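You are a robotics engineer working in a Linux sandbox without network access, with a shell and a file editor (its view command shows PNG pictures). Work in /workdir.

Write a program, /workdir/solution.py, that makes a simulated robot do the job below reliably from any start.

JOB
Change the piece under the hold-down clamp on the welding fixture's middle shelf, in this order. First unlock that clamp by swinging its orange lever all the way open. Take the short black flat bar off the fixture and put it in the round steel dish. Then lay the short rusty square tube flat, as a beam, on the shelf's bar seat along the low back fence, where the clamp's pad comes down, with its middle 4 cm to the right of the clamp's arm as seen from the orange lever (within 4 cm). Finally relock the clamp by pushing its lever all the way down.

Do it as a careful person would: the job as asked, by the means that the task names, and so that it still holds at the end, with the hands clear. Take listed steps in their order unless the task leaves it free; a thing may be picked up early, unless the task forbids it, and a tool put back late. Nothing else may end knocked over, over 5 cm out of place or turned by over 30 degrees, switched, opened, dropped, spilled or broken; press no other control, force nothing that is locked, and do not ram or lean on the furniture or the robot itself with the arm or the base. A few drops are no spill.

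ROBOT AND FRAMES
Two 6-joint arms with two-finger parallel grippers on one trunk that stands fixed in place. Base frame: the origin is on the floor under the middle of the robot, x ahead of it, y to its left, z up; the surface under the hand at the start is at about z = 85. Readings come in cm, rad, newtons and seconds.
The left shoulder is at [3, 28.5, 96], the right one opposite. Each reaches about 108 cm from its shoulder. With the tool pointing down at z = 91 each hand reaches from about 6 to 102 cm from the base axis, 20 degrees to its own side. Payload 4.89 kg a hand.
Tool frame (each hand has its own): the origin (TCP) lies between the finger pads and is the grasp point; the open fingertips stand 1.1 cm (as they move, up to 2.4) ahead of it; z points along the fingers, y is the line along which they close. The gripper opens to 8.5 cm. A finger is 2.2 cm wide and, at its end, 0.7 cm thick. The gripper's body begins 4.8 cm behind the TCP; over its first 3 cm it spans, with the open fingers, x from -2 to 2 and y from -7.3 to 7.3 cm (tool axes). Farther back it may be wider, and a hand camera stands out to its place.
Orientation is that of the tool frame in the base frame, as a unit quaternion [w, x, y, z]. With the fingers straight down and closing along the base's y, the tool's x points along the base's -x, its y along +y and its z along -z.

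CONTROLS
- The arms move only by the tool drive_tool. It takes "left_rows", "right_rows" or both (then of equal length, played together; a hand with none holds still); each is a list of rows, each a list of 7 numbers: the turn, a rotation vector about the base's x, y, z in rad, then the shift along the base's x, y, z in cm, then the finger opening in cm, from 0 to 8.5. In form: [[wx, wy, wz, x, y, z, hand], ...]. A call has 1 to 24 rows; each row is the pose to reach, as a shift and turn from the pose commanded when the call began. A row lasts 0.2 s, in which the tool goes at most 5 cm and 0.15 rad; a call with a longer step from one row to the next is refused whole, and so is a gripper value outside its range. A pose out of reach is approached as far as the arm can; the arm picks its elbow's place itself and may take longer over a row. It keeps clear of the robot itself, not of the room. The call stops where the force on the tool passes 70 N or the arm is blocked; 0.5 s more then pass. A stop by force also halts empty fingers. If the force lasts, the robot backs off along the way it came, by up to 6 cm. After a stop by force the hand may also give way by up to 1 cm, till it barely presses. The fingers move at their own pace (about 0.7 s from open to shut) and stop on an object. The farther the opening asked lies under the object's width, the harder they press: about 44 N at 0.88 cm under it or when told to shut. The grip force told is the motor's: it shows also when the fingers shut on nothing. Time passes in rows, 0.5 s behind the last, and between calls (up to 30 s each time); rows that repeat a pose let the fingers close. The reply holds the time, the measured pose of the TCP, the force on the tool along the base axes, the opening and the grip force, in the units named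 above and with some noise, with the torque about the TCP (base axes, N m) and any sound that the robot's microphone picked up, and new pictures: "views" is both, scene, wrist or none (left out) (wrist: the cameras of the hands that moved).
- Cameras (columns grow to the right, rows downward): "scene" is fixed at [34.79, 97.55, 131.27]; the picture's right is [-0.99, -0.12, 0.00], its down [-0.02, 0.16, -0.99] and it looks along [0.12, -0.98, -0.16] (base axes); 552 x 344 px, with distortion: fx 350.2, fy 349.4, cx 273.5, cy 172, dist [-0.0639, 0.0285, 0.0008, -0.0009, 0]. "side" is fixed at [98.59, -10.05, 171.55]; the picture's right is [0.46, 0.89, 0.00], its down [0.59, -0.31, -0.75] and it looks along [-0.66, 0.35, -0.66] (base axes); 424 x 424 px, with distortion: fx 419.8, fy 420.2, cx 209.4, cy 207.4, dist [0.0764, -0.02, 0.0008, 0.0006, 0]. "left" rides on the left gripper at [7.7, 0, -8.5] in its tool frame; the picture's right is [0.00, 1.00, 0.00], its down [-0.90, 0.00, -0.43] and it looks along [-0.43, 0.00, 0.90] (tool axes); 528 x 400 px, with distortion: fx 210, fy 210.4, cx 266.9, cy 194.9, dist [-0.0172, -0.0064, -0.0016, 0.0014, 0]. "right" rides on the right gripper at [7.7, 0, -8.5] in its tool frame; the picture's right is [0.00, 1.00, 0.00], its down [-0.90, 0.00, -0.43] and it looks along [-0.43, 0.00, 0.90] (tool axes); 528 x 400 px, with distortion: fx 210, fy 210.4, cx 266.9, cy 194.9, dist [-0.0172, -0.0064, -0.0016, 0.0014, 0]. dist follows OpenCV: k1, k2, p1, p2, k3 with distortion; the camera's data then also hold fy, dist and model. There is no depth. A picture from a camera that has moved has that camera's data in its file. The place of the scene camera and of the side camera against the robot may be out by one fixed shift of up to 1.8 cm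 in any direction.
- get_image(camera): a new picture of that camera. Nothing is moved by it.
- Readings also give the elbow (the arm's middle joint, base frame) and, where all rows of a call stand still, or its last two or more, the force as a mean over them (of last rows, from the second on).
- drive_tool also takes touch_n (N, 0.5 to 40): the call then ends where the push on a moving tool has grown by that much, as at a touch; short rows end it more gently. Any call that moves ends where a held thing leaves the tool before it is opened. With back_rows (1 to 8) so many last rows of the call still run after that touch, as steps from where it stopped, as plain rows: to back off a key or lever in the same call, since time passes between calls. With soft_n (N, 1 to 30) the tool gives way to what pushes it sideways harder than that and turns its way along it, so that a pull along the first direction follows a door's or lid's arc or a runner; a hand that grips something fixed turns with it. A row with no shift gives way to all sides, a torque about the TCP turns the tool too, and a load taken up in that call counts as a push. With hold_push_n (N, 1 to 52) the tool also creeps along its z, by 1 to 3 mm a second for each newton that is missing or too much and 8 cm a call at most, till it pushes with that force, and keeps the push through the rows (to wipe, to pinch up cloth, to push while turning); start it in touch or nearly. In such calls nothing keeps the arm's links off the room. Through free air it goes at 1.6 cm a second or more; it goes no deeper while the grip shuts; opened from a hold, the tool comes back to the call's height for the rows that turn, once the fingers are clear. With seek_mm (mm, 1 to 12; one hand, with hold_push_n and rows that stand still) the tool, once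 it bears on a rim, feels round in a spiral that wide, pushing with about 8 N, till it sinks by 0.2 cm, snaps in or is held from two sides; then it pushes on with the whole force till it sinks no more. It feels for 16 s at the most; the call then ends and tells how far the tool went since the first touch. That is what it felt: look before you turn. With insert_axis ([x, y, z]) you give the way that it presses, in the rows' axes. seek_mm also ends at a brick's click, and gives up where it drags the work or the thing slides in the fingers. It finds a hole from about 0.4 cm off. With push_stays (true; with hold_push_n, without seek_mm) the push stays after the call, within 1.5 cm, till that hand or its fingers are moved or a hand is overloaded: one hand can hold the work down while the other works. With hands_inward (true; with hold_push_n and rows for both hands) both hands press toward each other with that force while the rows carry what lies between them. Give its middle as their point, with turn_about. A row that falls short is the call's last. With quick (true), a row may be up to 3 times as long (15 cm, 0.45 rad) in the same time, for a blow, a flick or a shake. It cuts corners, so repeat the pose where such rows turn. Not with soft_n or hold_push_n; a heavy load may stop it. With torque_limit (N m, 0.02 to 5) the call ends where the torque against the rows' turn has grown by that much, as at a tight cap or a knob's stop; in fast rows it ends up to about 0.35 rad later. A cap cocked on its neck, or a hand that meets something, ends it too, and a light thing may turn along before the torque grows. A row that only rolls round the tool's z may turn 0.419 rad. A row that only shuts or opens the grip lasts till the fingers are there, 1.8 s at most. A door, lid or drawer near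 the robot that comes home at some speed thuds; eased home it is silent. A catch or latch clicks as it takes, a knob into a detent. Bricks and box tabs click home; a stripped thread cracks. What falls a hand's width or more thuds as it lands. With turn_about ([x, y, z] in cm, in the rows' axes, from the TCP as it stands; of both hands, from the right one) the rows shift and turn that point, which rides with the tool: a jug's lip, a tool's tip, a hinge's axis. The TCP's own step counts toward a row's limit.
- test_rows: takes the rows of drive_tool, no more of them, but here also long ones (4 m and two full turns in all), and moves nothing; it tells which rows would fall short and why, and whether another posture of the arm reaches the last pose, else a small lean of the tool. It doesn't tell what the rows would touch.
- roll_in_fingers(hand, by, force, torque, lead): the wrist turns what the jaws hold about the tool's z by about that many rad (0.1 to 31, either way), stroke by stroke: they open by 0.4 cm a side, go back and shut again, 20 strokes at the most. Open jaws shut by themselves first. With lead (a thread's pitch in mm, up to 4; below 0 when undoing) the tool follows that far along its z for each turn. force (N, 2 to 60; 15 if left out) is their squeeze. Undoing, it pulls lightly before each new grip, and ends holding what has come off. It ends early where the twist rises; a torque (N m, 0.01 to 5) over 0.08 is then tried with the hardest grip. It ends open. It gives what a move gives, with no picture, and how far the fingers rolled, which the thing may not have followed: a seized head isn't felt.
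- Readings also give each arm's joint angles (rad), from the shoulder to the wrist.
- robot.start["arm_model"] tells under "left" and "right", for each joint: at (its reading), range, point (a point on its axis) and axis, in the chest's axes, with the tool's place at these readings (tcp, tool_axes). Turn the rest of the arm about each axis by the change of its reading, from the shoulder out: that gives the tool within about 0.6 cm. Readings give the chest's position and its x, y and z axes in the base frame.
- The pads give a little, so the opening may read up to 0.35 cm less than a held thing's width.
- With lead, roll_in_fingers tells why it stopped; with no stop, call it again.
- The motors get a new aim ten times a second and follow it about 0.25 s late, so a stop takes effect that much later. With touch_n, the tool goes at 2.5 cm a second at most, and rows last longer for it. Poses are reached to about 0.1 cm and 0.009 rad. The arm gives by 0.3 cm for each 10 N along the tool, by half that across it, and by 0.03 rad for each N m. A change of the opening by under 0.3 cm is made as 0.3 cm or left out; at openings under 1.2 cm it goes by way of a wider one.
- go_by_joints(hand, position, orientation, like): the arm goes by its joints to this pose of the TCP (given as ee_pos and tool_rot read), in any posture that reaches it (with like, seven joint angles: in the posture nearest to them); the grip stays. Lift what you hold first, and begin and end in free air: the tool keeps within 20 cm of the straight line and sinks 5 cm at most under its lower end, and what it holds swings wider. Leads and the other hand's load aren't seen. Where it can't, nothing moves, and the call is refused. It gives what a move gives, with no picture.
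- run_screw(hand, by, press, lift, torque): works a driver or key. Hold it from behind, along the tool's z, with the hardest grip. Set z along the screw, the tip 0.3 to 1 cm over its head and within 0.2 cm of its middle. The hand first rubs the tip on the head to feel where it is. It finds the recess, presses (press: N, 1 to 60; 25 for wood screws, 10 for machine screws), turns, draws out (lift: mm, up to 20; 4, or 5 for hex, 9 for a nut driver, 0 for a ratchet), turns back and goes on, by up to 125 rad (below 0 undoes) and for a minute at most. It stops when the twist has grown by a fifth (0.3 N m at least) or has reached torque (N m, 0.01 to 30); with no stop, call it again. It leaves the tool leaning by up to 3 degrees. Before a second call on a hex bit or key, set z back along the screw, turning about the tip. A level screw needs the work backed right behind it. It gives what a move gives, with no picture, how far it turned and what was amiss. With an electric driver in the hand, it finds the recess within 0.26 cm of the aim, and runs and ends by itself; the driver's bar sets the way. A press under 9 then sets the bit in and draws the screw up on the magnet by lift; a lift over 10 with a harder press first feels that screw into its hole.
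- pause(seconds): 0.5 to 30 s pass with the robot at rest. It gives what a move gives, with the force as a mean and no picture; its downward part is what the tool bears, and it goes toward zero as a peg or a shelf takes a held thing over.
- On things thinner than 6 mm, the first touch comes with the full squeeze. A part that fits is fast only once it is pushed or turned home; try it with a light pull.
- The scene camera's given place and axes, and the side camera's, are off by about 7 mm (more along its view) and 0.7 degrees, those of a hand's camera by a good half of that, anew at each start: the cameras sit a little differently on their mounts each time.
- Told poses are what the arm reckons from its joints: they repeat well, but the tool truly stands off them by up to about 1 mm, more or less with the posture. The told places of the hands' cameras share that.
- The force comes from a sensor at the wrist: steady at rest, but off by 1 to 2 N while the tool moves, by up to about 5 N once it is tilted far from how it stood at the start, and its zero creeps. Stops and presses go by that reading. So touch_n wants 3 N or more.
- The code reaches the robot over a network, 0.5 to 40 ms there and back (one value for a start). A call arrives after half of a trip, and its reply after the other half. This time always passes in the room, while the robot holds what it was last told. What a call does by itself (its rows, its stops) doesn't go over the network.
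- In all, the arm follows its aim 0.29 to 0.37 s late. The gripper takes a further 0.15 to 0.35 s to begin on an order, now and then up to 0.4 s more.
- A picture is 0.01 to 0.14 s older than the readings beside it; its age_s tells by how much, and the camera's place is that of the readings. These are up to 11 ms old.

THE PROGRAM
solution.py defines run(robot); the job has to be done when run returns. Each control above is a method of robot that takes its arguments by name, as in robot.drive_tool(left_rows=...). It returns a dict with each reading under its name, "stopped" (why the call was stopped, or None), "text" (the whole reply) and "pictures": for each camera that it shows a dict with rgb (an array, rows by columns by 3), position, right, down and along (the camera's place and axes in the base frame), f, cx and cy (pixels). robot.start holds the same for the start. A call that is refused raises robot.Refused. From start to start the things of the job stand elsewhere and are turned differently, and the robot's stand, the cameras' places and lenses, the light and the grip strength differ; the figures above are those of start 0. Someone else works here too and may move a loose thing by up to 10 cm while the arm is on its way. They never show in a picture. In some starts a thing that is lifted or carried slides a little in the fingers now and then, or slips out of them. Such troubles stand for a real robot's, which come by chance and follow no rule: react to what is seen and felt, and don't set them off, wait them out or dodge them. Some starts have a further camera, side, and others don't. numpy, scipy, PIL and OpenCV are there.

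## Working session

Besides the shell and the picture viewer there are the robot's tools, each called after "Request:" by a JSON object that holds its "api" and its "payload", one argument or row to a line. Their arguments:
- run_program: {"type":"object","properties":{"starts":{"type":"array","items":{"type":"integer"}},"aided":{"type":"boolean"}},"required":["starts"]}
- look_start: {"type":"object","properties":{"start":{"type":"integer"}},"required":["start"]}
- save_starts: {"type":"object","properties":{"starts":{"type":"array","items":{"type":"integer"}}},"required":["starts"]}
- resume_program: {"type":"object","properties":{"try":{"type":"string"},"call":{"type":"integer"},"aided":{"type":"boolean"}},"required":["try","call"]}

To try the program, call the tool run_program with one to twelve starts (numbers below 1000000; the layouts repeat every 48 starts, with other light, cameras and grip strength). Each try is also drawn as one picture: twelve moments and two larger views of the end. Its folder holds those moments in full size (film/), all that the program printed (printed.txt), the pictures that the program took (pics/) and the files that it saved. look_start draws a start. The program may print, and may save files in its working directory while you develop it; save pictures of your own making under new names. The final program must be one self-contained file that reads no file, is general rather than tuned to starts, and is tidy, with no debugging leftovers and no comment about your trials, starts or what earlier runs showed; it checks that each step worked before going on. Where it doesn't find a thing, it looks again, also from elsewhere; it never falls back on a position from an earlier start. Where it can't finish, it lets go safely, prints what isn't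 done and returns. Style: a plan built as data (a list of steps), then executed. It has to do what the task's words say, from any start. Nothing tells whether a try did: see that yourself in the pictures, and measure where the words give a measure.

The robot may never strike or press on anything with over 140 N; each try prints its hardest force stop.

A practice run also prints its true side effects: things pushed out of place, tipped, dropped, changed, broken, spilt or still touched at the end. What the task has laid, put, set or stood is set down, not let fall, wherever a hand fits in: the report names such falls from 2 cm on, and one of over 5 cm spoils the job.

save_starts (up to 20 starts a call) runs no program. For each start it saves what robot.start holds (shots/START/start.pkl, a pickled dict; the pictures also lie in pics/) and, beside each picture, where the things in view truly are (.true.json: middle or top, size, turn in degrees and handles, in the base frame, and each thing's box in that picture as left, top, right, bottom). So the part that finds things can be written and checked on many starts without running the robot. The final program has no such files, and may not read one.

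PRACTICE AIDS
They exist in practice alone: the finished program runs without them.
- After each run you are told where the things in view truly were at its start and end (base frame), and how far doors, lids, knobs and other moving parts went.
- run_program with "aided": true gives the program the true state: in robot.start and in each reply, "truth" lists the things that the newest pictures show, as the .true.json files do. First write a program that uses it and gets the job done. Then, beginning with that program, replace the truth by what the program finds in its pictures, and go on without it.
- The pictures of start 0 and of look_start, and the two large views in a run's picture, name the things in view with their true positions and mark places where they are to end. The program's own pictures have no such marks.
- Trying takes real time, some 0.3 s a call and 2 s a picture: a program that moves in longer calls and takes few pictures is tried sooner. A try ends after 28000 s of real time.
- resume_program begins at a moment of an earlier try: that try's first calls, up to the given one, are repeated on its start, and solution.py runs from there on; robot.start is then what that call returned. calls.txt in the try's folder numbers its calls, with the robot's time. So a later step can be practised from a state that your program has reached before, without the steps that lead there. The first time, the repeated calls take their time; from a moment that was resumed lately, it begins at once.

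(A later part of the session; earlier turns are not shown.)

```bash
cd /workdir; cat dev/parts/d_moves.py; cat dev/parts/c_view.py
```

```text
# ------------------------------------------------------------------ choosing how to move a piece

Hold = namedtuple("Hold", "cost grip width")        # grip: the tool's pose in the piece's frame
Move = namedtuple("Move", "cost arm hold spot")     # spot: the piece's pose at the end
Push = namedtuple("Push", "arm way")                # way: above, behind the piece, pushed, backed off, above
Drag = namedtuple("Drag", "arm way")                # way: above, on the piece, dragged, above

BODY_SPACE = 0.7                        # least space left round all of the arm but the fingers
TAKING_GAP, LEAVING_GAP = 2.2, 1.0      # how much wider than a piece the fingers open round it
SHELF_HAVEN = (8.5, -6.3, SHELF_TOP)    # the place on the shelf where a piece is easiest to take
PUSH_RUN_UP, PUSH_SLACK = 2.0, 0.3      # a push begins so far off a piece, and moves it so much too little


def make_hold(piece, end, roll, along, lean):
    """A grip along cm from the middle, leaning in over that end, the tips short of the far face."""
    width, depth = piece.size[1:] if roll % 180 == 0 else piece.size[:0:-1]
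    angle, short = np.radians(lean), 1.3 if depth > 3 else 0.2
    rise = finger_reach(width) * np.cos(angle) + FINGER_HALF_WIDTH * abs(np.sin(angle)) + short - depth / 2
    grip = turn("z", end) @ turn("x", roll) @ shift(-along, 0, rise) @ turn("y", -lean) @ DOWN
    return Hold(0.6 * abs(along) + abs(lean) * (0.3 if depth < 2 else 0.08), grip, width)


def holds(piece):
    """The grips that will carry a piece, the firmest first.

    Near a bar's end, one on its faces may lean far, and one on its thin edges hardly at all.
    """
    found, flat = [], piece.size[1] > piece.size[2]
    for end, roll, along in itertools.product((0, 180), (0, 90, 180, 270), (0, 1.5, 2.5, 3, 3.5, 4, 4.5, 5, -3, -4.5)):
        leans = (0, 10, 20, 23, 27, -10, -20, -35)
        if flat and abs(along) > 3:
            leans = leans + (32, 38, 45, 55) * (along > 0) if roll % 180 else (0, 10, -10)
        found += [make_hold(piece, end, roll, along, lean) for lean in leans]
    return sorted(found, key=lambda hold: hold.cost)


def ways_to_lie(piece, place, yaws, lean=50):
    """Spots (cost, pose) for a piece on a place; a bar may be left leaning on a long edge, to tip flat."""
    width, height = piece.size[1:]
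    poses = [(0.0, shift(z=height / 2))]
    if width > height:
        poses += [(1.0, shift(y=-side * width / 2) @ turn("x", side * lean) @ shift(0, side * width / 2, height / 2))
                  for side in (-1, 1)]
    return [(cost, place @ turn("z", yaw) @ pose @ turn("x", roll))
            for cost, pose in poses for yaw in yaws for roll in range(0, 360, 180 if width > height else 90)]


def fingertips(tool, way, height=3.0):
    """Points on the shut fingertips, up to a height over the lowest, and the one that leads along a way."""
    across = np.linspace(-1, 1, 9)
    points = apply(tool, list(itertools.product(FINGER_HALF_WIDTH * across, 0.7 * across, [finger_reach(0)])))
    points = points[points[:, 2] < points[:, 2].min() + height]
    return points, np.average(points, axis=0, weights=np.exp(points @ way / 0.1))


class Planner:
    """Finds an arm, a grip and a place for the next move of a piece."""

    def __init__(self, room):
        self.room = room
        self.random = np.random.default_rng(0)
        self.doubt = 0.0        # grows with each failure, so that the same move is not tried for ever

    def whim(self, count=None):
        return self.random.uniform(0, self.doubt, count)

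    @staticmethod
    def hold_of(load):
        """The grip in which a piece is held."""
        return Hold(0.0, np.linalg.inv(load.pose), np.abs(load.pose[1, :3]) @ load.size)

    def way_in(self, tool, loaded):
        """Tool poses from free air to the pose in which a piece is taken or left."""
        if not self.room.on_shelf(tool):
            near = shift(z=2.7) @ tool if loaded else tool @ shift(z=-2.7)
            return [shift(z=12 if loaded and self.room.over_dish(tool) else 6.3) @ near, near, tool]
        if tool[2, 2] > -0.5:
            steps = [(-6.5, -4.5, 2.5, 0), (-0.7, -1, 2, 0)] if loaded else [(-5.5, -3, 0, 0)]
        else:
            steps = [(-3.5, -6, 2.2, 10), (-0.7, -1, 2, 2)] if loaded else [(-0.5, -0.5, 6, 7), (0, 0, 1.5, 0)]
        local = self.room.local(tool)
        return [self.room.clamp @ shift(*local[:3, 3] + (x, y, z)) @ turn("y", -tilt) @ shift(*-local[:3, 3]) @ local
                for x, y, z, tilt in steps] + [tool]

    def way_out(self, arm, tool, loaded):
        """The way in, backward from as far as the hand has come."""
        return [pose for pose in self.way_in(tool, loaded)[-2::-1] if gap(pose, tool)[0] > gap(arm.pose, tool)[0]]

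    def room_for(self, arm, piece, tools, openings):
        """For tool poses at a piece: the free space round arm and wrist, or -100 if they will not do."""
        free = self.room.free_at(arm, tools, opening=max(openings), fingers=False, skip=piece.name)
        free[free < BODY_SPACE] = -100
        for opening in openings:
            left = np.flatnonzero(free > 0)
            free[left[self.room.free_at(arm, tools[left], opening=opening, skip=piece.name) < 0.03]] = -100
        return free

    def can_enter(self, arm, piece, hold, tool, opening):
        """Whether the hand can come and go there, both empty and with the piece."""
        load = piece._replace(pose=np.linalg.inv(hold.grip))
        for loaded, width, carried in ((False, opening, None), (True, hold.width, load)):
            way = self.way_in(tool, loaded)
            if (self.room.free_along(arm, way, opening=width, skip=piece.name) < 0
                    or self.room.free_along(arm, way, opening=width, skip=piece.name, fingers=False) < BODY_SPACE
                    or self.room.free_at(arm, way[:1], opening=width, load=carried, skip=piece.name)[0] < BODY_SPACE):
                return False
        return True

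    def best_spot(self, arm, piece, hold, spots, start):
        """The cheapest of the spots (cost, pose) to leave a piece on that is held so, or None."""
        costs, poses = np.array([cost for cost, _ in spots]), np.array([pose for _, pose in spots])
        tools = poses @ hold.grip
        free = self.room_for(arm, piece, tools, (hold.width, hold.width + LEAVING_GAP))
        way = np.linalg.norm((arm.linkage.stances(tools) - arm.linkage.stances(start[None])) * STANCE_WEIGHTS, axis=1)
        costs = costs + 0.02 * way + 0.5 * np.maximum(4 - free, 0) + self.whim(len(costs))
        for index in sorted(np.flatnonzero(free > 0), key=costs.__getitem__)[:6]:
            if self.can_enter(arm, piece, hold, tools[index], hold.width + LEAVING_GAP):
                return Move(costs[index], arm, hold, poses[index])
        return None

    def best_move(self, piece, spots):
        """The cheapest way to carry a piece to one of the spots, or None."""
        best, choices = None, holds(piece)
        tools = np.array([piece.pose @ hold.grip for hold in choices])
        for arm, extra in zip(self.room.arms, (0.0, 3.0)):
            for width in {hold.width for hold in choices}:
                fitting = np.flatnonzero([hold.width == width for hold in choices] & (tools[:, 2, 2] < 0.1))
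                free = self.room_for(arm, piece, tools[fitting], (width, width + TAKING_GAP))
                for index, space in zip(fitting[free > 0], free[free > 0]):
                    hold = choices[index]
                    cost = extra + hold.cost + 0.5 * max(4 - space, 0) + self.whim()
                    if best is not None and cost >= best.cost:
                        continue
                    move = self.best_spot(arm, piece, hold, spots, tools[index])
                    if (move is not None and (best is None or cost + move.cost < best.cost)
                            and self.can_enter(arm, piece, hold, tools[index], width + TAKING_GAP)):
                        best = move._replace(cost=cost + move.cost)
        return best

    def best_push(self, piece, distance):
        """A way for the shut fingers to push a piece by its end, that far to the left; or None."""
        onward = piece.pose[:3, 0] * np.sign(piece.pose[1, 0] * distance)
        end = piece.pose[:3, 3] - onward * piece.size[0] / 2
        low = corners(piece)[:, 2].min()
        frame = (shift(*end[:2], low + 0.75 * (end[2] - low))
                 @ turn("z", np.degrees(np.arctan2(onward[1], onward[0]))))
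        stages = [(-PUSH_RUN_UP, 6), (-PUSH_RUN_UP, 0), (abs(distance), 0),
                  (abs(distance) - 1.2, 0), (abs(distance) - 1.2, 6)]
        costs, ways = [], []
        for yaw, dip, roll in itertools.product(range(-80, 81, 10), range(0, 76, 15), (0, 90, 180, 270)):
            tool = turn("z", yaw) @ turn("y", 90 + dip) @ turn("z", roll)
            points, lead = fingertips(tool, (1, 0, 0), 1.25 * (end[2] - low))
            tool = shift(-points[:, 0].max(), -lead[1], -points[:, 2].min()) @ tool
            ways.append([frame @ shift(x) @ tool @ shift(z=-back) for x, back in stages])
            costs.append(0.01 * abs(yaw) + 1.2 * (lead[2] - points[:, 2].min()))
        best = self.best_stroke(piece, np.array(ways), costs)
        return best and Push(*best)

    def best_stroke(self, piece, ways, costs):
        """The arm, and the cheapest of some ways for its shut fingers at a piece that is free; or None."""
        ranked = []
        for arm, extra in zip(self.room.arms, (0.0, 10.0)):
            free = np.min([self.room_for(arm, piece, tools, [0.0]) for tools in ways.swapaxes(0, 1)], axis=0)
            ranked += [(extra + costs[index] - min(free[index], 3) + self.whim(), index, arm)
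                       for index in np.flatnonzero(free > 0)]
        for _, index, arm in sorted(ranked, key=lambda entry: entry[0]):
            if self.room.free_along(arm, list(ways[index]), opening=0.0, skip=piece.name) > 0.1:
                return arm, ways[index]
        return None

    def dragged(self, piece, point, step):
        """Where a piece ends when a point of it is drawn along: it swivels past what its far part meets."""
        room, pose = self.room, piece.pose
        low = apply(np.linalg.inv(room.clamp), corners(piece))[:, 2].min()
        boxes = [box for box in room.boxes() if box[5] > low + 0.3 and box[5] != PLATE_TOP]
        others, balls = room.loose_balls(skip=piece.name), piece_balls(piece._replace(pose=np.eye(4)))
        swivels = np.array([turn("z", angle) for angle in (0, -4, 4, -8, 8)])

        def space(poses):
            points = apply(poses, balls[:, :3])
            return (np.minimum(room.fixture_distance(points, boxes), ball_distance(points, others) - 0.5)
                    - balls[:, 3]).min(axis=-1)

        least, count = min(space(pose), 0) - 0.15, int(np.ceil(np.linalg.norm(step)))
        for index in range(count):
            poses = shift(*point + step * (index + 1) / count) @ swivels @ shift(*-point - step * index / count) @ pose
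            free = space(poses) > least
            if not free.any():
                break
            pose = poses[free.argmax()]
        return pose

    def best_drag(self, piece):
        """A way for the shut fingers to bear on a piece's top and drag it into the open; or None."""
        room, choices, on_shelf = self.room, [], self.room.on_shelf(piece.pose)
        havens = [room.clamp @ shift(*SHELF_HAVEN)] if on_shelf else self.free_places(piece)

        def way_left(pose):
            return min(((haven - pose)[:3, 3] * (1, 1, 0) for haven in havens), key=np.linalg.norm)

        way, top = way_left(piece.pose), 0.5 / np.abs(piece.pose[2, :3] / piece.size).max()
        for along, angle in itertools.product((0, -2.5, 2.5, -4.8, 4.8), range(-80, 81, 20)):
            point = apply(piece.pose, [(along, 0, 0)])[0] + (0, 0, top)
            share = min(np.cos(np.radians(angle / 1.5)), 8 / (np.linalg.norm(way) + 0.1))
            step = turn("z", angle)[:3, :3] @ way * share
            gain = np.linalg.norm(way) - np.linalg.norm(way_left(self.dragged(piece, point, step)))
            ends = np.array([point, point + step])
            xs, ys, _ = apply(np.linalg.inv(room.clamp), ends).T
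            if not on_shelf:        # off the base plate it tips down to the table
                ends[xs < PLATE_FRONT, 2] = TABLE_Z + 2 * top
            if gain > 0.5 and (ys.min() > SHELF_RIGHT or not on_shelf):     # off the shelf it would fall
                choices.append((3 * self.whim() - gain - 0.15 * (point - piece.pose[:3, 3]) @ step / 8, *ends))
        costs, tools = [], []
        for yaw, dip, roll in itertools.product(range(-90, 91, 15), (15, 22, 30, 45, 65, 90), (0, 90, 180, 270)):
            tool = turn("z", yaw) @ turn("y", 90 + dip) @ turn("z", roll)
            points, lead = fingertips(tool, (0, 0, -1))
            tools.append(shift(-lead[0], -lead[1], -points[:, 2].min()) @ tool)
            costs.append(0.003 * abs(yaw) + 0.01 * (90 - dip))
        for _, *ends in sorted(choices, key=lambda choice: choice[0]):
            on = [shift(*end) @ np.array(tools) for end in ends]
            above = shift(z=2) @ on @ shift(z=-3)
            best = self.best_stroke(piece, np.stack([above[0], *on, above[1]], axis=1), costs)
            if best:
                return Drag(*best)
        return None

    def best_relay(self, piece, goal_spots):
        """A move to a place on the table from which the piece can go on to its goal, or None."""
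        spots = self.table_spots(piece)
        for _ in range(10):
            move = self.best_move(piece, spots) if spots else None
            if move is None:
                return None
            flat = shift(*move.spot[:3, 3]) @ turn("z", heading(move.spot))
            if self.best_move(piece._replace(pose=resting(piece, flat, TABLE_Z)), goal_spots):
                return move
            spots = [(cost, pose) for cost, pose in spots
                     if gap(pose, move.spot)[0] > 2 or abs(pose[:3, 0] @ move.spot[:3, 0]) < 0.9]
        return None

    def dish_spots(self, piece):
        return ways_to_lie(piece, self.room.dish @ shift(z=DISH_SEAT_Z), range(0, 360, 15), lean=58)

    def seat(self, piece, offset=TUBE_OFFSET):
        """The piece's pose on the seat, that far along the fence from the clamp's arm."""
        width, height = piece.size[1:]
        return self.room.clamp @ shift(FENCE_FACE - 0.17 - width / 2, offset, SHELF_TOP + height / 2) @ turn("z", 90)

    def seat_spots(self, piece):
        """On the seat, or short of it, to be pushed on; tipping the piece up a little may give the arm more room."""
        front = shift(y=piece.size[1] / 2)
        places = [(cost + 0.12 * tip, self.seat(piece, TUBE_OFFSET - short) @ shift(z=-piece.size[2] / 2)
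                   @ front @ turn("x", -tip) @ np.linalg.inv(front))
                  for cost, short in ((0.0, 0.0), (6.0, 2.6)) for tip in (0, 4, 8)]
        return [(cost, pose) for cost, place in places for _, pose in ways_to_lie(piece, place, (0, 180))]

    def free_places(self, piece):
        """Places on the table with room all round, the best first."""
        others, found = self.room.loose_balls(skip=piece.name), []
        for x, y in itertools.product((-19, -14), range(-36, 25, 6)):
            place = self.room.clamp @ shift(x, y, TABLE_TOP)
            space = ball_distance(place[None, :3, 3], others)[0]
            if space > 10:
                found.append((0.3 * max(13 - space, 0) + 0.03 * abs(y + 12) + 0.1 * abs(x + 19), place))
        return [place for _, place in sorted(found, key=lambda entry: entry[0])]

    def table_spots(self, piece):
        return [(0.12 * rank + cost, pose) for rank, place in enumerate(self.free_places(piece)[:8])
                for cost, pose in ways_to_lie(piece, place, range(0, 360, 45))]


# ------------------------------------------------------------------ pictures

def finger_hulls(opening):
    """Corner points (tool frame) of convex shapes that cover what the hand's camera sees of the hand."""
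    half, tip = opening / 2, finger_reach(opening)
    pad = [(1.1, half, tip), (1.1, half + 0.8, tip), (1.1, half, tip - 4.0), (1.1, half + 1.2, tip - 4.0)]
    links = [(1.4, half, tip - 3.7), (1.4, half + 2.0, tip - 3.7), (2.0, half + 1.4, tip - 4.6),
             (1.4, half + 4.0, tip - 5.4), (1.4, half + 4.0, -8.5), (2.0, 0.5, -6.4), (2.0, 0.5, -8.5)]
    body = [(3.0, 0.0, -6.0), (3.0, 2.0, -6.0), (3.8, 3.0, -8.5), (3.8, 0.0, -8.5)]
    return [np.array([(x * ahead, y * side, z) for x, y, z in shape for ahead in (-1, 1)])
            for shape in (pad, links, body) for side in (-1, 1)]


class View:
    """One picture, with its camera's pose and, for a hand's camera, the hand that took it."""

    def __init__(self, picture, arm=None):
        self.rgb = np.asarray(picture["rgb"], np.float32)
        self.told = shift(*picture["position"])
        axes = np.array([picture["right"], picture["down"], picture["along"]], float).T
        self.told[:3, :3] = Rotation.from_matrix(axes).as_matrix()
        self.focus = np.array([picture["f"], picture.get("fy", picture["f"])], float)
        self.centre = np.array([picture["cx"], picture["cy"]], float)
        self.dist = np.array(picture.get("dist", np.zeros(5)), float)
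        self.arm = arm
        self.shade = cv2.GaussianBlur(np.log(self.rgb + 20), (0, 0), 0.7)     # differences in it are contrasts
        self.slopes = np.dstack([np.gradient(self.shade, axis=axis) for axis in (1, 0)])
        self.tone = cv2.GaussianBlur(self.shade @ np.float32([[2, 6], [2, -3], [2, -3]]) / 6, (0, 0), 1.6)
        self.clear = np.pad(np.ones(np.subtract(self.rgb.shape[:2], 4), np.float32), 2)
        if arm is not None:
            self.tool = arm.pose
            for hull in finger_hulls(arm.width):
                self.clear[ndimage.binary_dilation(self.outline(apply(self.tool, hull)), iterations=2)] = 0

    @property
    def pose(self):
        return self.told if self.arm is None else self.told @ self.arm.mount

    def project(self, points):
        """The pixels (column, row) at which points appear."""
        pose = self.pose
        local = (np.asarray(points, float) - pose[:3, 3]) @ pose[:3, :3]
        depth = np.maximum(local[..., 2], 0.05)
        x, y = local[..., 0] / depth, local[..., 1] / depth
        k1, k2, p1, p2, k3 = self.dist
        square = np.minimum(x * x + y * y, 3.0)
        gain = 1 + square * (k1 + square * (k2 + square * k3)) + 2 * (p1 * y + p2 * x).clip(-0.01, 0.01)
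        return np.stack([x * gain + p2 * square, y * gain + p1 * square], axis=-1) * self.focus + self.centre

    def on_level(self, pixels, height):
        """The points at that height which the pixels show."""
        pose = self.pose
        flat = cv2.undistortPoints(((pixels - self.centre) / self.focus).reshape(-1, 1, 2), np.eye(3), self.dist)
        rays = np.column_stack([flat[:, 0], np.ones(len(flat))]) @ pose[:3, :3].T
        return pose[:3, 3] + rays * (height - pose[2, 3]) / rays[:, 2:]

    def outline(self, points):
        """The mask of the pixels that a convex body with these corners covers."""
        pixels = self.project(points).clip(-2000, 2000).astype(np.float32)
        hull = np.round(16 * cv2.convexHull(pixels)).astype(np.int32)
        return cv2.fillConvexPoly(np.zeros(self.rgb.shape[:2], np.uint8), hull, 1, shift=4).astype(bool)

    def without(self, frame, boxes):
        """This view with the pixels left out that boxes in a frame cover."""
        view, camera = copy.copy(self), self.pose
        for box in boxes:
            points = apply(frame, list(itertools.product(*(np.linspace(*span, 9) for span in np.reshape(box, (3, 2))))))
            ahead = (points - camera[:3, 3]) @ camera[:3, 2] > 0.4 * np.linalg.norm(points - camera[:3, 3], axis=1)
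            if ahead.any():
                view.clear = view.clear * ~self.outline(points[ahead])
        return view

    @staticmethod
    def sample(image, pixels):
        """An image's values at pixels; zero outside the picture."""
        flat = np.resize(pixels.astype(np.float32), (pixels.size // 2000 + 1, 1000, 2))
        values = cv2.remap(image, flat, None, cv2.INTER_LINEAR).reshape(-1, *image.shape[2:])
        return values[:pixels.size // 2].reshape(pixels.shape[:-1] + image.shape[2:])

    def plan(self, frame, xs, ys):
        """The picture's shade on a grid in a frame's xy plane, and where that can be seen."""
        pixels = self.project(apply(frame, np.stack(np.meshgrid(xs, ys, [0.0], indexing="ij"), axis=-1)[:, :, 0]))
        return self.sample(self.shade, pixels), self.sample(self.clear, pixels)

    def orange(self):
        """The mask of the pixels that have a lever handle's colour."""
        red, green, blue = np.moveaxis(self.rgb, -1, 0)
        return (red > 2 * blue + 15) & (red > 1.5 * green) & (green > blue) & (red > 85) & (self.clear > 0)
```

```bash
cd /workdir; cat dev/parts/b_arm.py
```

```text
# ------------------------------------------------------------------ the arm

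HOME = np.array([33.0, 48.0, 134.0])        # where the left hand waits; the right one opposite
FINGER_HALF_WIDTH = 1.1
STANCE_WEIGHTS = np.array([1, 1, 1, 20, 20, 10])    # the way in cm for a unit step of each part of a stance


def finger_reach(opening):
    """How far the fingertips stand ahead of the TCP; they swing on links 5.7 cm long."""
    return np.sqrt(5.7 ** 2 - (opening / 2 - 0.55) ** 2) - 3.27


def hand_balls(opening, fingers=True):
    """Balls (x, y, z, radius in the tool frame) that cover the hand and its camera."""
    half, tip = opening / 2, finger_reach(opening)
    balls = [(0, 0, -10.5, 3.9), (0, 0, -13.5, 3.9), (0, 0, -6.5, 2.3), (8.3, 0, -9.6, 2.3),
             (5.3, 0, -11, 1.3), (-4.1, 0, -8.8, 1.3), (-4.1, 0, -10.6, 1.3)]
    for side in (-1, 1):
        balls += [(0, side * 2.6, -6.5, 2.0), (0, side * (4.2 + 0.3 * half), -6.3, 1.8)]
        if fingers:
            balls += [(0, side * (half + 1.5), tip - 5.0, 1.6)]
            balls += [(x, side * (half + 0.35), tip - z, 0.35)
                      for x in (-0.8, 0, 0.8) for z in (0.3, 1.1, 1.9, 2.7, 3.5)]
    return np.array(balls, float)


def piece_balls(piece):
    """Balls that cover a piece."""
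    length, width, height = piece.size
    spots = [(x, y, 0) for x in np.linspace(-1, 1, 7) * (length - height) / 2
             for y in {(width - height) / 2, (height - width) / 2}]
    return np.column_stack([apply(piece.pose, spots), np.full(len(spots), 0.65 * height)])


class Linkage:
    """One arm's kinematics, with the elbow up; the right arm is the left one's mirror image.

    A stance is the TCP's x, y and z with the wrist's pitch, bend and roll.  Between two stances
    the TCP goes straight and the wrist stays within its range.
    """

    SPARE_REACH, SPARE_TURN = 0.35, 0.1
    INNER_BALLS = 28        # the balls of the shoulder, the upper arm and the forearm come first

    def __init__(self, start, side):
        model = start["arm_model"][side]
        points, joints = np.array(model["point"]), [0, 1, 3, 4, 5, 6]
        across = np.array(model["axis"][1])

        def planar(first, second):
            return np.linalg.norm(np.cross(points[second] - points[first], across))

        self.sign = np.array([1.0, 1.0 if side == "left" else -1.0, 1.0])
        self.base = points[0] + start["chest position"]
        self.upper, self.fore = planar(1, 3), planar(3, 4)
        self.offset = abs((points[5] - points[0]) @ across)
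        self.link = abs((points[6] - points[5]) @ model["axis"][5])
        self.tool = abs((model["tcp"] - points[5]) @ model["axis"][6])
        self.limits = np.array(model["range"])[joints]
        self.limits[4] = np.radians([14, 166])      # clear of the wrist's singular postures

    def joints(self, poses, spare=1.0):
        """Joint angles for a stack of tool poses; NaN where they leave less than that much to spare."""
        x, z = poses[:, :3, 0] * self.sign, poses[:, :3, 2] * self.sign
        wrist = (poses[:, :3, 3] - self.base) * self.sign - self.tool * z
        with np.errstate(invalid="ignore"):
            out = np.sqrt(wrist[:, 0] ** 2 + wrist[:, 1] ** 2 - self.offset ** 2)
        swing = np.arctan2(wrist[:, 1], wrist[:, 0]) + np.arctan2(self.offset, out)
        cos, sin = np.cos(swing), np.sin(swing)
        pitch = np.arctan2(z[:, 0] * cos + z[:, 1] * sin, -z[:, 2])
        link = np.column_stack([cos * np.cos(pitch), sin * np.cos(pitch), np.sin(pitch)])
        out, up = out - self.link * np.cos(pitch), wrist[:, 2] - self.link * np.sin(pitch)
        span = np.hypot(out, up)
        elbow = np.arccos(np.clip((span ** 2 - self.upper ** 2 - self.fore ** 2)
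                                  / (2 * self.upper * self.fore), -1, 1))
        shoulder = np.arctan2(out, up) - np.arctan2(self.fore * np.sin(elbow),
                                                    self.upper + self.fore * np.cos(elbow))
        angles = np.column_stack([
            -swing, shoulder, elbow, pitch + shoulder + elbow,
            np.arccos(np.clip(z[:, 0] * sin - z[:, 1] * cos, -1, 1)),
            np.arctan2(np.sum(np.cross(link, x) * z, axis=1), -np.sum(link * x, axis=1))])
        left = np.minimum(angles - self.limits[:, 0], self.limits[:, 1] - angles).min(axis=1) / self.SPARE_TURN
        left = np.minimum(left, (self.upper + self.fore - span) / self.SPARE_REACH)
        angles[~(np.minimum(left, (out + self.link * np.cos(pitch)) / 12) > spare)] = np.nan
        return angles

    def stances(self, poses):
        angles = self.joints(poses, -np.inf)
        return np.column_stack([poses[:, :3, 3], angles[:, 3] - angles[:, 1] - angles[:, 2], angles[:, 4:]])

    def poses(self, stances):
        x, y, _ = ((stances[:, :3] - self.base) * self.sign).T
        aside = (self.offset + self.tool * np.cos(stances[:, 4])) / np.hypot(x, y)
        swing = np.arctan2(y, x) + np.arcsin(np.clip(aside, -1, 1))
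        poses = self.posture(np.column_stack([-swing, 0 * x, 0 * x, stances[:, 3:]]))[0]
        poses[:, :3, 3] = stances[:, :3]
        return poses

    def posture(self, angles):
        """For a stack of joint angles: the tool poses, and balls that cover the links."""
        swing, shoulder, elbow, wrist_1, wrist_2, roll = (angles[:, [k]] for k in range(6))
        up = np.array([0.0, 0.0, 1.0])
        out = np.hstack([np.cos(swing), -np.sin(swing), 0 * swing])
        inward = np.cross(out, up)
        pitch = wrist_1 - shoulder - elbow
        link = np.cos(pitch) * out + np.sin(pitch) * up
        z = np.sin(wrist_2) * (np.sin(pitch) * out - np.cos(pitch) * up) + np.cos(wrist_2) * inward
        x = -np.cos(roll) * link + np.sin(roll) * np.cross(z, link)
        knee = self.upper * (np.sin(shoulder) * out + np.cos(shoulder) * up)
        end = knee + self.fore * (np.sin(shoulder + elbow) * out + np.cos(shoulder + elbow) * up)
        cuff = end + self.offset * inward
        wrist = cuff + self.link * link
        rods = [(0 * out, 13.8 * inward, 6.2, 3), (13.8 * inward, knee + 13.8 * inward, 5.3, 8),
                (knee + 14.7 * inward, knee + 2.7 * inward, 5.7, 3),
                (knee + 0.7 * inward, end + 0.7 * inward, 4.0, 14), (end, end + 2 * inward, 6.0, 2),
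                (end + 5 * inward, cuff, 4.2, 4), (cuff - link, wrist + link, 4.2, 5),
                (wrist - 2 * z, wrist + 8 * z, 4.2, 5)]
        rim = [end - 3.8 * inward + 4.5 * (np.cos(angle) * out + np.sin(angle) * up)      # of the forearm's drum
               for angle in np.radians(np.arange(0, 360, 22.5))]
        rods += [(spot, spot, 1.7, 1) for spot in rim]
        centres = np.stack([a + (b - a) * s for a, b, _, n in rods for s in np.linspace(0, 1, n)], axis=1)
        radii = np.concatenate([np.full(n, radius) for _, _, radius, n in rods])
        poses = np.tile(np.eye(4), (len(angles), 1, 1))
        poses[:, :3, 0], poses[:, :3, 2] = x * self.sign, z * self.sign
        poses[:, :3, 1] = np.cross(poses[:, :3, 2], poses[:, :3, 0])
        poses[:, :3, 3] = self.base + (wrist + self.tool * z) * self.sign
        return poses, self.base + centres * self.sign, radii


class Arm:
    """Drives one arm and keeps its readings."""

    def __init__(self, robot, side):
        self.robot, self.side = robot, side
        self.linkage = Linkage(robot.start, side)
        self.mount = np.eye(4)      # correction of the camera's pose, found by calibration
        self.table_tone = np.array([4.5, 0.06])     # how bright and how red the table is to that camera
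        self.load = None            # the piece held, with its pose in the tool frame
        self.home = shift(*HOME * self.linkage.sign) @ DOWN
        self.read(robot.start)
        self.aim, self.opening = self.pose, min(self.width, 8.5)

    def read(self, reply):
        w, x, y, z = reply[self.side + "_tool_rot"]
        self.pose = shift(*reply[self.side + "_ee_pos"])
        self.pose[:3, :3] = Rotation.from_quat([x, y, z, w]).as_matrix()
        self.width = reply[self.side + "_grip_width"]

    def play(self, poses, **options):
        """One call through the poses; tells why it was stopped, or None."""
        rows = [[*Rotation.from_matrix(pose[:3, :3] @ self.aim[:3, :3].T).as_rotvec().tolist(),
                 *(pose[:3, 3] - self.aim[:3, 3]).tolist(), float(self.opening)] for pose in poses]
        try:
            reply = self.robot.drive_tool(**{self.side + "_rows": rows}, **options)
        except self.robot.Refused as refusal:
            raise Trouble(f"a move was refused: {refusal}") from refusal
        self.read(reply)
        self.aim = self.pose if reply["stopped"] else poses[-1]
        return reply["stopped"]

    @staticmethod
    def effort(curve):
        """Shares of a curve of poses, and the way in cm up to each; a turn counts as way too."""
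        shares = np.linspace(0, 1, 41)
        poses = curve(shares)
        distance, angle = gap(poses[:-1], poses[1:])
        return shares, np.concatenate([[0], np.cumsum(np.maximum(distance, angle / 1.9) + 1e-6)])

    def sweep(self, curve, pace):
        """Through free air along curve(shares), easing in and out, at most pace cm a row."""
        shares, way = self.effort(curve)
        calls = int(way[-1] / pace // 15) + 1
        count = int(np.ceil(1.5 * way[-1] / pace / calls))
        time = np.arange(1, count + 1) / count
        for call in range(calls):
            poses = list(curve(np.interp((call + time * time * (3 - 2 * time)) / calls * way[-1], way, shares)))
            stopped = self.play(poses + poses[-1:])
            if stopped:
                raise Trouble(f"the {self.side} arm was held up: {stopped}")
        if gap(self.pose, self.aim)[0] > 0.25:
            self.play([self.aim] * 4)
        if gap(self.pose, self.aim)[0] > 1.0:
            self.aim = self.pose
            raise Trouble(f"the {self.side} arm fell short of its aim")

    def glide(self, target, pace=2.5):
        start = self.aim
        self.sweep(lambda shares: between(start, target, shares), pace)

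    def feel_along(self, curve, newtons, pace):
        """Along a short curve in one call, unless something is touched; tells whether it was."""
        count = int(np.clip(np.ceil(self.effort(curve)[1][-1] / pace), 2, 22))
        poses = list(curve(np.arange(1, count + 1) / count))
        return bool(self.play(poses + poses[-1:] * 2, touch_n=newtons))

    def feel(self, target, newtons=6.0, pace=0.5):
        start = self.aim
        return self.feel_along(lambda shares: between(start, target, shares), newtons, pace)

    def rub(self, step, newtons):
        """Presses down with a force, and keeps that up while it goes a level step (x, y)."""
        shares = np.clip(np.arange(-2, 22) / 20, 0, 1)
        self.play(between(self.aim, shift(*step) @ self.aim, shares),
                  hold_push_n=newtons, insert_axis=[0, 0, -1], touch_n=newtons + 15)

    def set_fingers(self, opening):
        widening, self.opening = opening > self.opening, opening
        self.play([self.aim])
        self.play([self.aim] * 3)
        if widening:        # on letting go the robot stays where it stands
            self.aim = self.pose

    def look(self):
        picture = self.robot.get_image(camera=self.side)["pictures"][self.side]
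        return View(picture, self)


# ------------------------------------------------------------------ keeping clear

def box_distance(points, boxes):
    """From each point to the nearest of the boxes; negative inside one."""
    boxes = np.asarray(boxes, np.float32).reshape(-1, 3, 2)
    points = points.astype(np.float32)[..., None, :]
    outside = np.maximum(boxes[..., 0] - points, points - boxes[..., 1])
    distance = np.linalg.norm(np.maximum(outside, 0), axis=-1) + np.minimum(outside.max(axis=-1), 0)
    return distance.min(axis=-1)


def ball_distance(points, balls):
    """From each point to the nearest of the balls."""
    distances = cdist(points.reshape(-1, 3), balls[:, :3]) - balls[:, 3]
    return distances.min(axis=1, initial=100.0).reshape(points.shape[:-1])


def grow_trees(ends, advance, lowest, rounds):
    """A way between two stances, from trees grown out of both until they meet; or None."""
    random = np.random.default_rng(0)
    trees = [[[end]] for end in ends]       # each tree is a list of the ways from its root

    def grow(tree, aim):
        way = tree[np.linalg.norm((np.array([way[-1] for way in tree]) - aim) * STANCE_WEIGHTS, axis=1).argmin()]
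        end = advance(way[-1], aim)
        if not np.allclose(end, way[-1]):
            way = way + [end]
            tree.append(way)
        return way

    for count in range(rounds):
        side = count % 2
        aim = ends[0] + random.uniform(size=2).repeat(3) * (ends[1] - ends[0])
        aim += random.normal(size=6) * min(5 + count / 10, 14) / STANCE_WEIGHTS
        aim[0] = max(aim[0], lowest)
        first = grow(trees[side], aim if count else ends[1])
        second = grow(trees[1 - side], first[-1])
        if np.allclose(first[-1], second[-1]):
            return (first + second[-2::-1])[::-1 if side else 1]
    return None


def shorten(way, advance):
    """Leaves out the corners of a way that can be spared, and draws the others in."""
    for share in (0.5, 0.5, 0.25):
        index = 1
        while index < len(way) - 1:
            before, corner, after = way[index - 1:index + 2]
            drawn_in = corner + share * ((before + after) / 2 - corner)
            if np.allclose(advance(before, after), after):
                del way[index]
                continue
            if np.allclose(advance(before, drawn_in), drawn_in) and np.allclose(advance(drawn_in, after), after):
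                way[index] = drawn_in
            index += 1
    return way


class Room:
    """What stands around the arms, and ways between it.  One arm works while the other is home."""

    MARGIN = 3.0
    SWING = 10.0        # how far a piece would reach down if it swung round between the fingers

    def __init__(self, arms):
        self.arms = arms
        self.clamp = None           # the clamp's frame
        self.lever = LEVER_SHUT     # the lever's angle; None while it is not known
        self.dish = None            # the pose of the dish's foot
        self.pieces = {}            # the pieces that lie somewhere, by name

    def local(self, pose):
        return relative(self.clamp, pose)

    def on_shelf(self, pose):
        return self.local(pose)[2, 3] > SHELF_TOP - 3

    def in_dish(self, pose):
        return self.dish is not None and gap(pose, self.dish @ shift(z=DISH_SEAT_Z))[0] < 2.8

    def over_dish(self, pose):
        return self.dish is not None and np.hypot(*(pose - self.dish)[:2, 3]) < DISH_RIM

    def clamp_boxes(self):
        return ((SHUT_CLAMP_BOXES if self.lever != LEVER_OPEN else [])
                + (OPEN_CLAMP_BOXES if self.lever != LEVER_SHUT else []))

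    def boxes(self):
        return FIXTURE_BOXES + self.clamp_boxes()

    def fixture_distance(self, points, boxes=None):
        return box_distance(apply(np.linalg.inv(self.clamp), points), boxes or self.boxes())

    def loose_balls(self, skip=None):
        balls = [piece_balls(piece) for piece in self.pieces.values() if piece.name != skip]
        if self.dish is not None:
            ring = np.linspace(0, 2 * np.pi, 40, endpoint=False)
            for radius, height in ((DISH_FLOOR + 0.6, 1.2), (DISH_FLOOR + 0.8, 2.4), (DISH_RIM, DISH_HEIGHT - 0.4)):
                spots = np.column_stack([np.cos(ring), np.sin(ring), 0 * ring]) * radius + [0, 0, height]
                balls.append(np.column_stack([apply(self.dish, spots), np.full(len(ring), 0.5)]))
        return np.vstack(balls + [np.empty((0, 4))])

    def waiting_balls(self, arm):
        """Balls round the other arm as it stands at home."""
        other = self.arms[arm is self.arms[0]]
        _, centres, radii = other.linkage.posture(other.linkage.joints(other.home[None]))
        hand = hand_balls(8.5)
        return np.column_stack([np.vstack([centres[0], apply(other.home, hand[:, :3])]),
                                np.concatenate([radii, hand[:, 3]]) + 2])

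    def clearance(self, arm, angles, opening=None, load=None, fingers=True, skip=None, boxes=None):
        """For each set of joint angles the least free space round the arm; -100 if out of reach.

        A place counts as tight where the load, if it swung down, would sweep a loose thing along.
        """
        result, valid = np.full(len(angles), -100.0), ~np.isnan(angles).any(axis=1)
        if not valid.any():
            return result
        poses, links, link_radii = arm.linkage.posture(angles[valid])
        carried = hand_balls(max(arm.width, arm.opening) if opening is None else opening, fingers)
        if load is not None:
            carried = np.vstack([carried, piece_balls(load)])
        hand, inner = apply(poses, carried[:, :3]), Linkage.INNER_BALLS
        own = np.linalg.norm(hand[:, :, None] - links[:, None, :inner], axis=-1) - link_radii[:inner]
        points, radii = np.hstack([links, hand])[:, 3:], np.concatenate([link_radii, carried[:, 3]])[3:]
        loose = self.loose_balls(skip)
        free = np.minimum(box_distance(points, MAST_BOXES),
                          ball_distance(points, np.vstack([loose, self.waiting_balls(arm)])))
        if self.clamp is not None:
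            free = np.minimum(free, self.fixture_distance(points, boxes))
        free = np.minimum((free - radii).min(axis=1), (own.min(axis=2) - carried[:, 3]).min(axis=1) + 1.0)
        if load is not None:
            swung = np.maximum(apply(poses, piece_balls(load)[:, :3]) - (0, 0, self.SWING), (-np.inf, -np.inf, TABLE_Z))
            free = np.minimum(free, np.maximum(ball_distance(swung, loose).min(axis=1), 1.0))
        result[valid] = free
        return result

    def free_at(self, arm, poses, **hand):
        return self.clearance(arm, arm.linkage.joints(np.asarray(poses)), **hand)

    def free_along(self, arm, poses, **hand):
        """The least clearance on straight ways through the tool poses."""
        way = [poses[0][None]] + [between(a, b, np.linspace(0, 1, int(gap(a, b)[0] / 2.0) + 2)[1:])
                                  for a, b in zip(poses, poses[1:])]
        angles = arm.linkage.joints(np.concatenate(way))
        if np.isnan(angles).any() or np.abs(np.diff(angles, axis=0)).max(initial=0) > 1.0:
            return -100.0
        return self.clearance(arm, angles, **hand).min()

    def route(self, arm, target):
        """The stances of a free way from where the arm is to the target, or None.

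        A piece is carried no nearer to the table's edge than it is at either end of its way.
        """
        linkage, poses = arm.linkage, np.array([arm.aim, target])
        ends = linkage.stances(poses)
        at_ends = self.clearance(arm, linkage.joints(poses, -np.inf), load=arm.load)

        def advance(first, last):
            """The last free stance on the straight way between two."""
            way = np.linspace(first, last, int(np.linalg.norm((last - first) * STANCE_WEIGHTS) / 2.5) + 2)[1:]
            away = np.linalg.norm((way[:, None] - ends) * STANCE_WEIGHTS, axis=-1)
            needed = np.minimum(margin, (at_ends - 0.3 + 0.1 * np.maximum(away - 3, 0)).min(axis=1))
            angles = linkage.joints(linkage.poses(way), spare=0.3)
            for begin in range(0, len(way), 10):
                free = self.clearance(arm, angles[begin:begin + 10], load=arm.load) > needed[begin:begin + 10]
                if not free.all():
                    return np.vstack([first, way])[begin + free.argmin()]
            return last

        if not at_ends[1] > 0:
            return None
        for margin, back, rounds in ((self.MARGIN, 0, 200), (self.MARGIN / 2, 0, 200), (self.MARGIN / 2, 15, 600)):
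            way = grow_trees(ends, advance, ends[:, 0].min() - back if arm.load else 0, rounds)
            if way is not None:
                return shorten(way, advance)
        return None

    def travel(self, arm, target):
        """Moves the hand through free air to the target, once the other arm is home."""
        other = self.arms[arm is self.arms[0]]
        arm.aim = arm.pose
        way = self.route(arm, target)
        if way is None:
            raise NoWay(f"there is no free way for the {arm.side} arm")
        if target is not arm.home and gap(other.pose, other.home)[0] > 2:
            self.travel(other, other.home)
        for a, b in zip(way, way[1:]):
            arm.sweep(lambda shares: arm.linkage.poses(a + shares[:, None] * (b - a)), 3.0 if arm.load else 4.0)
```

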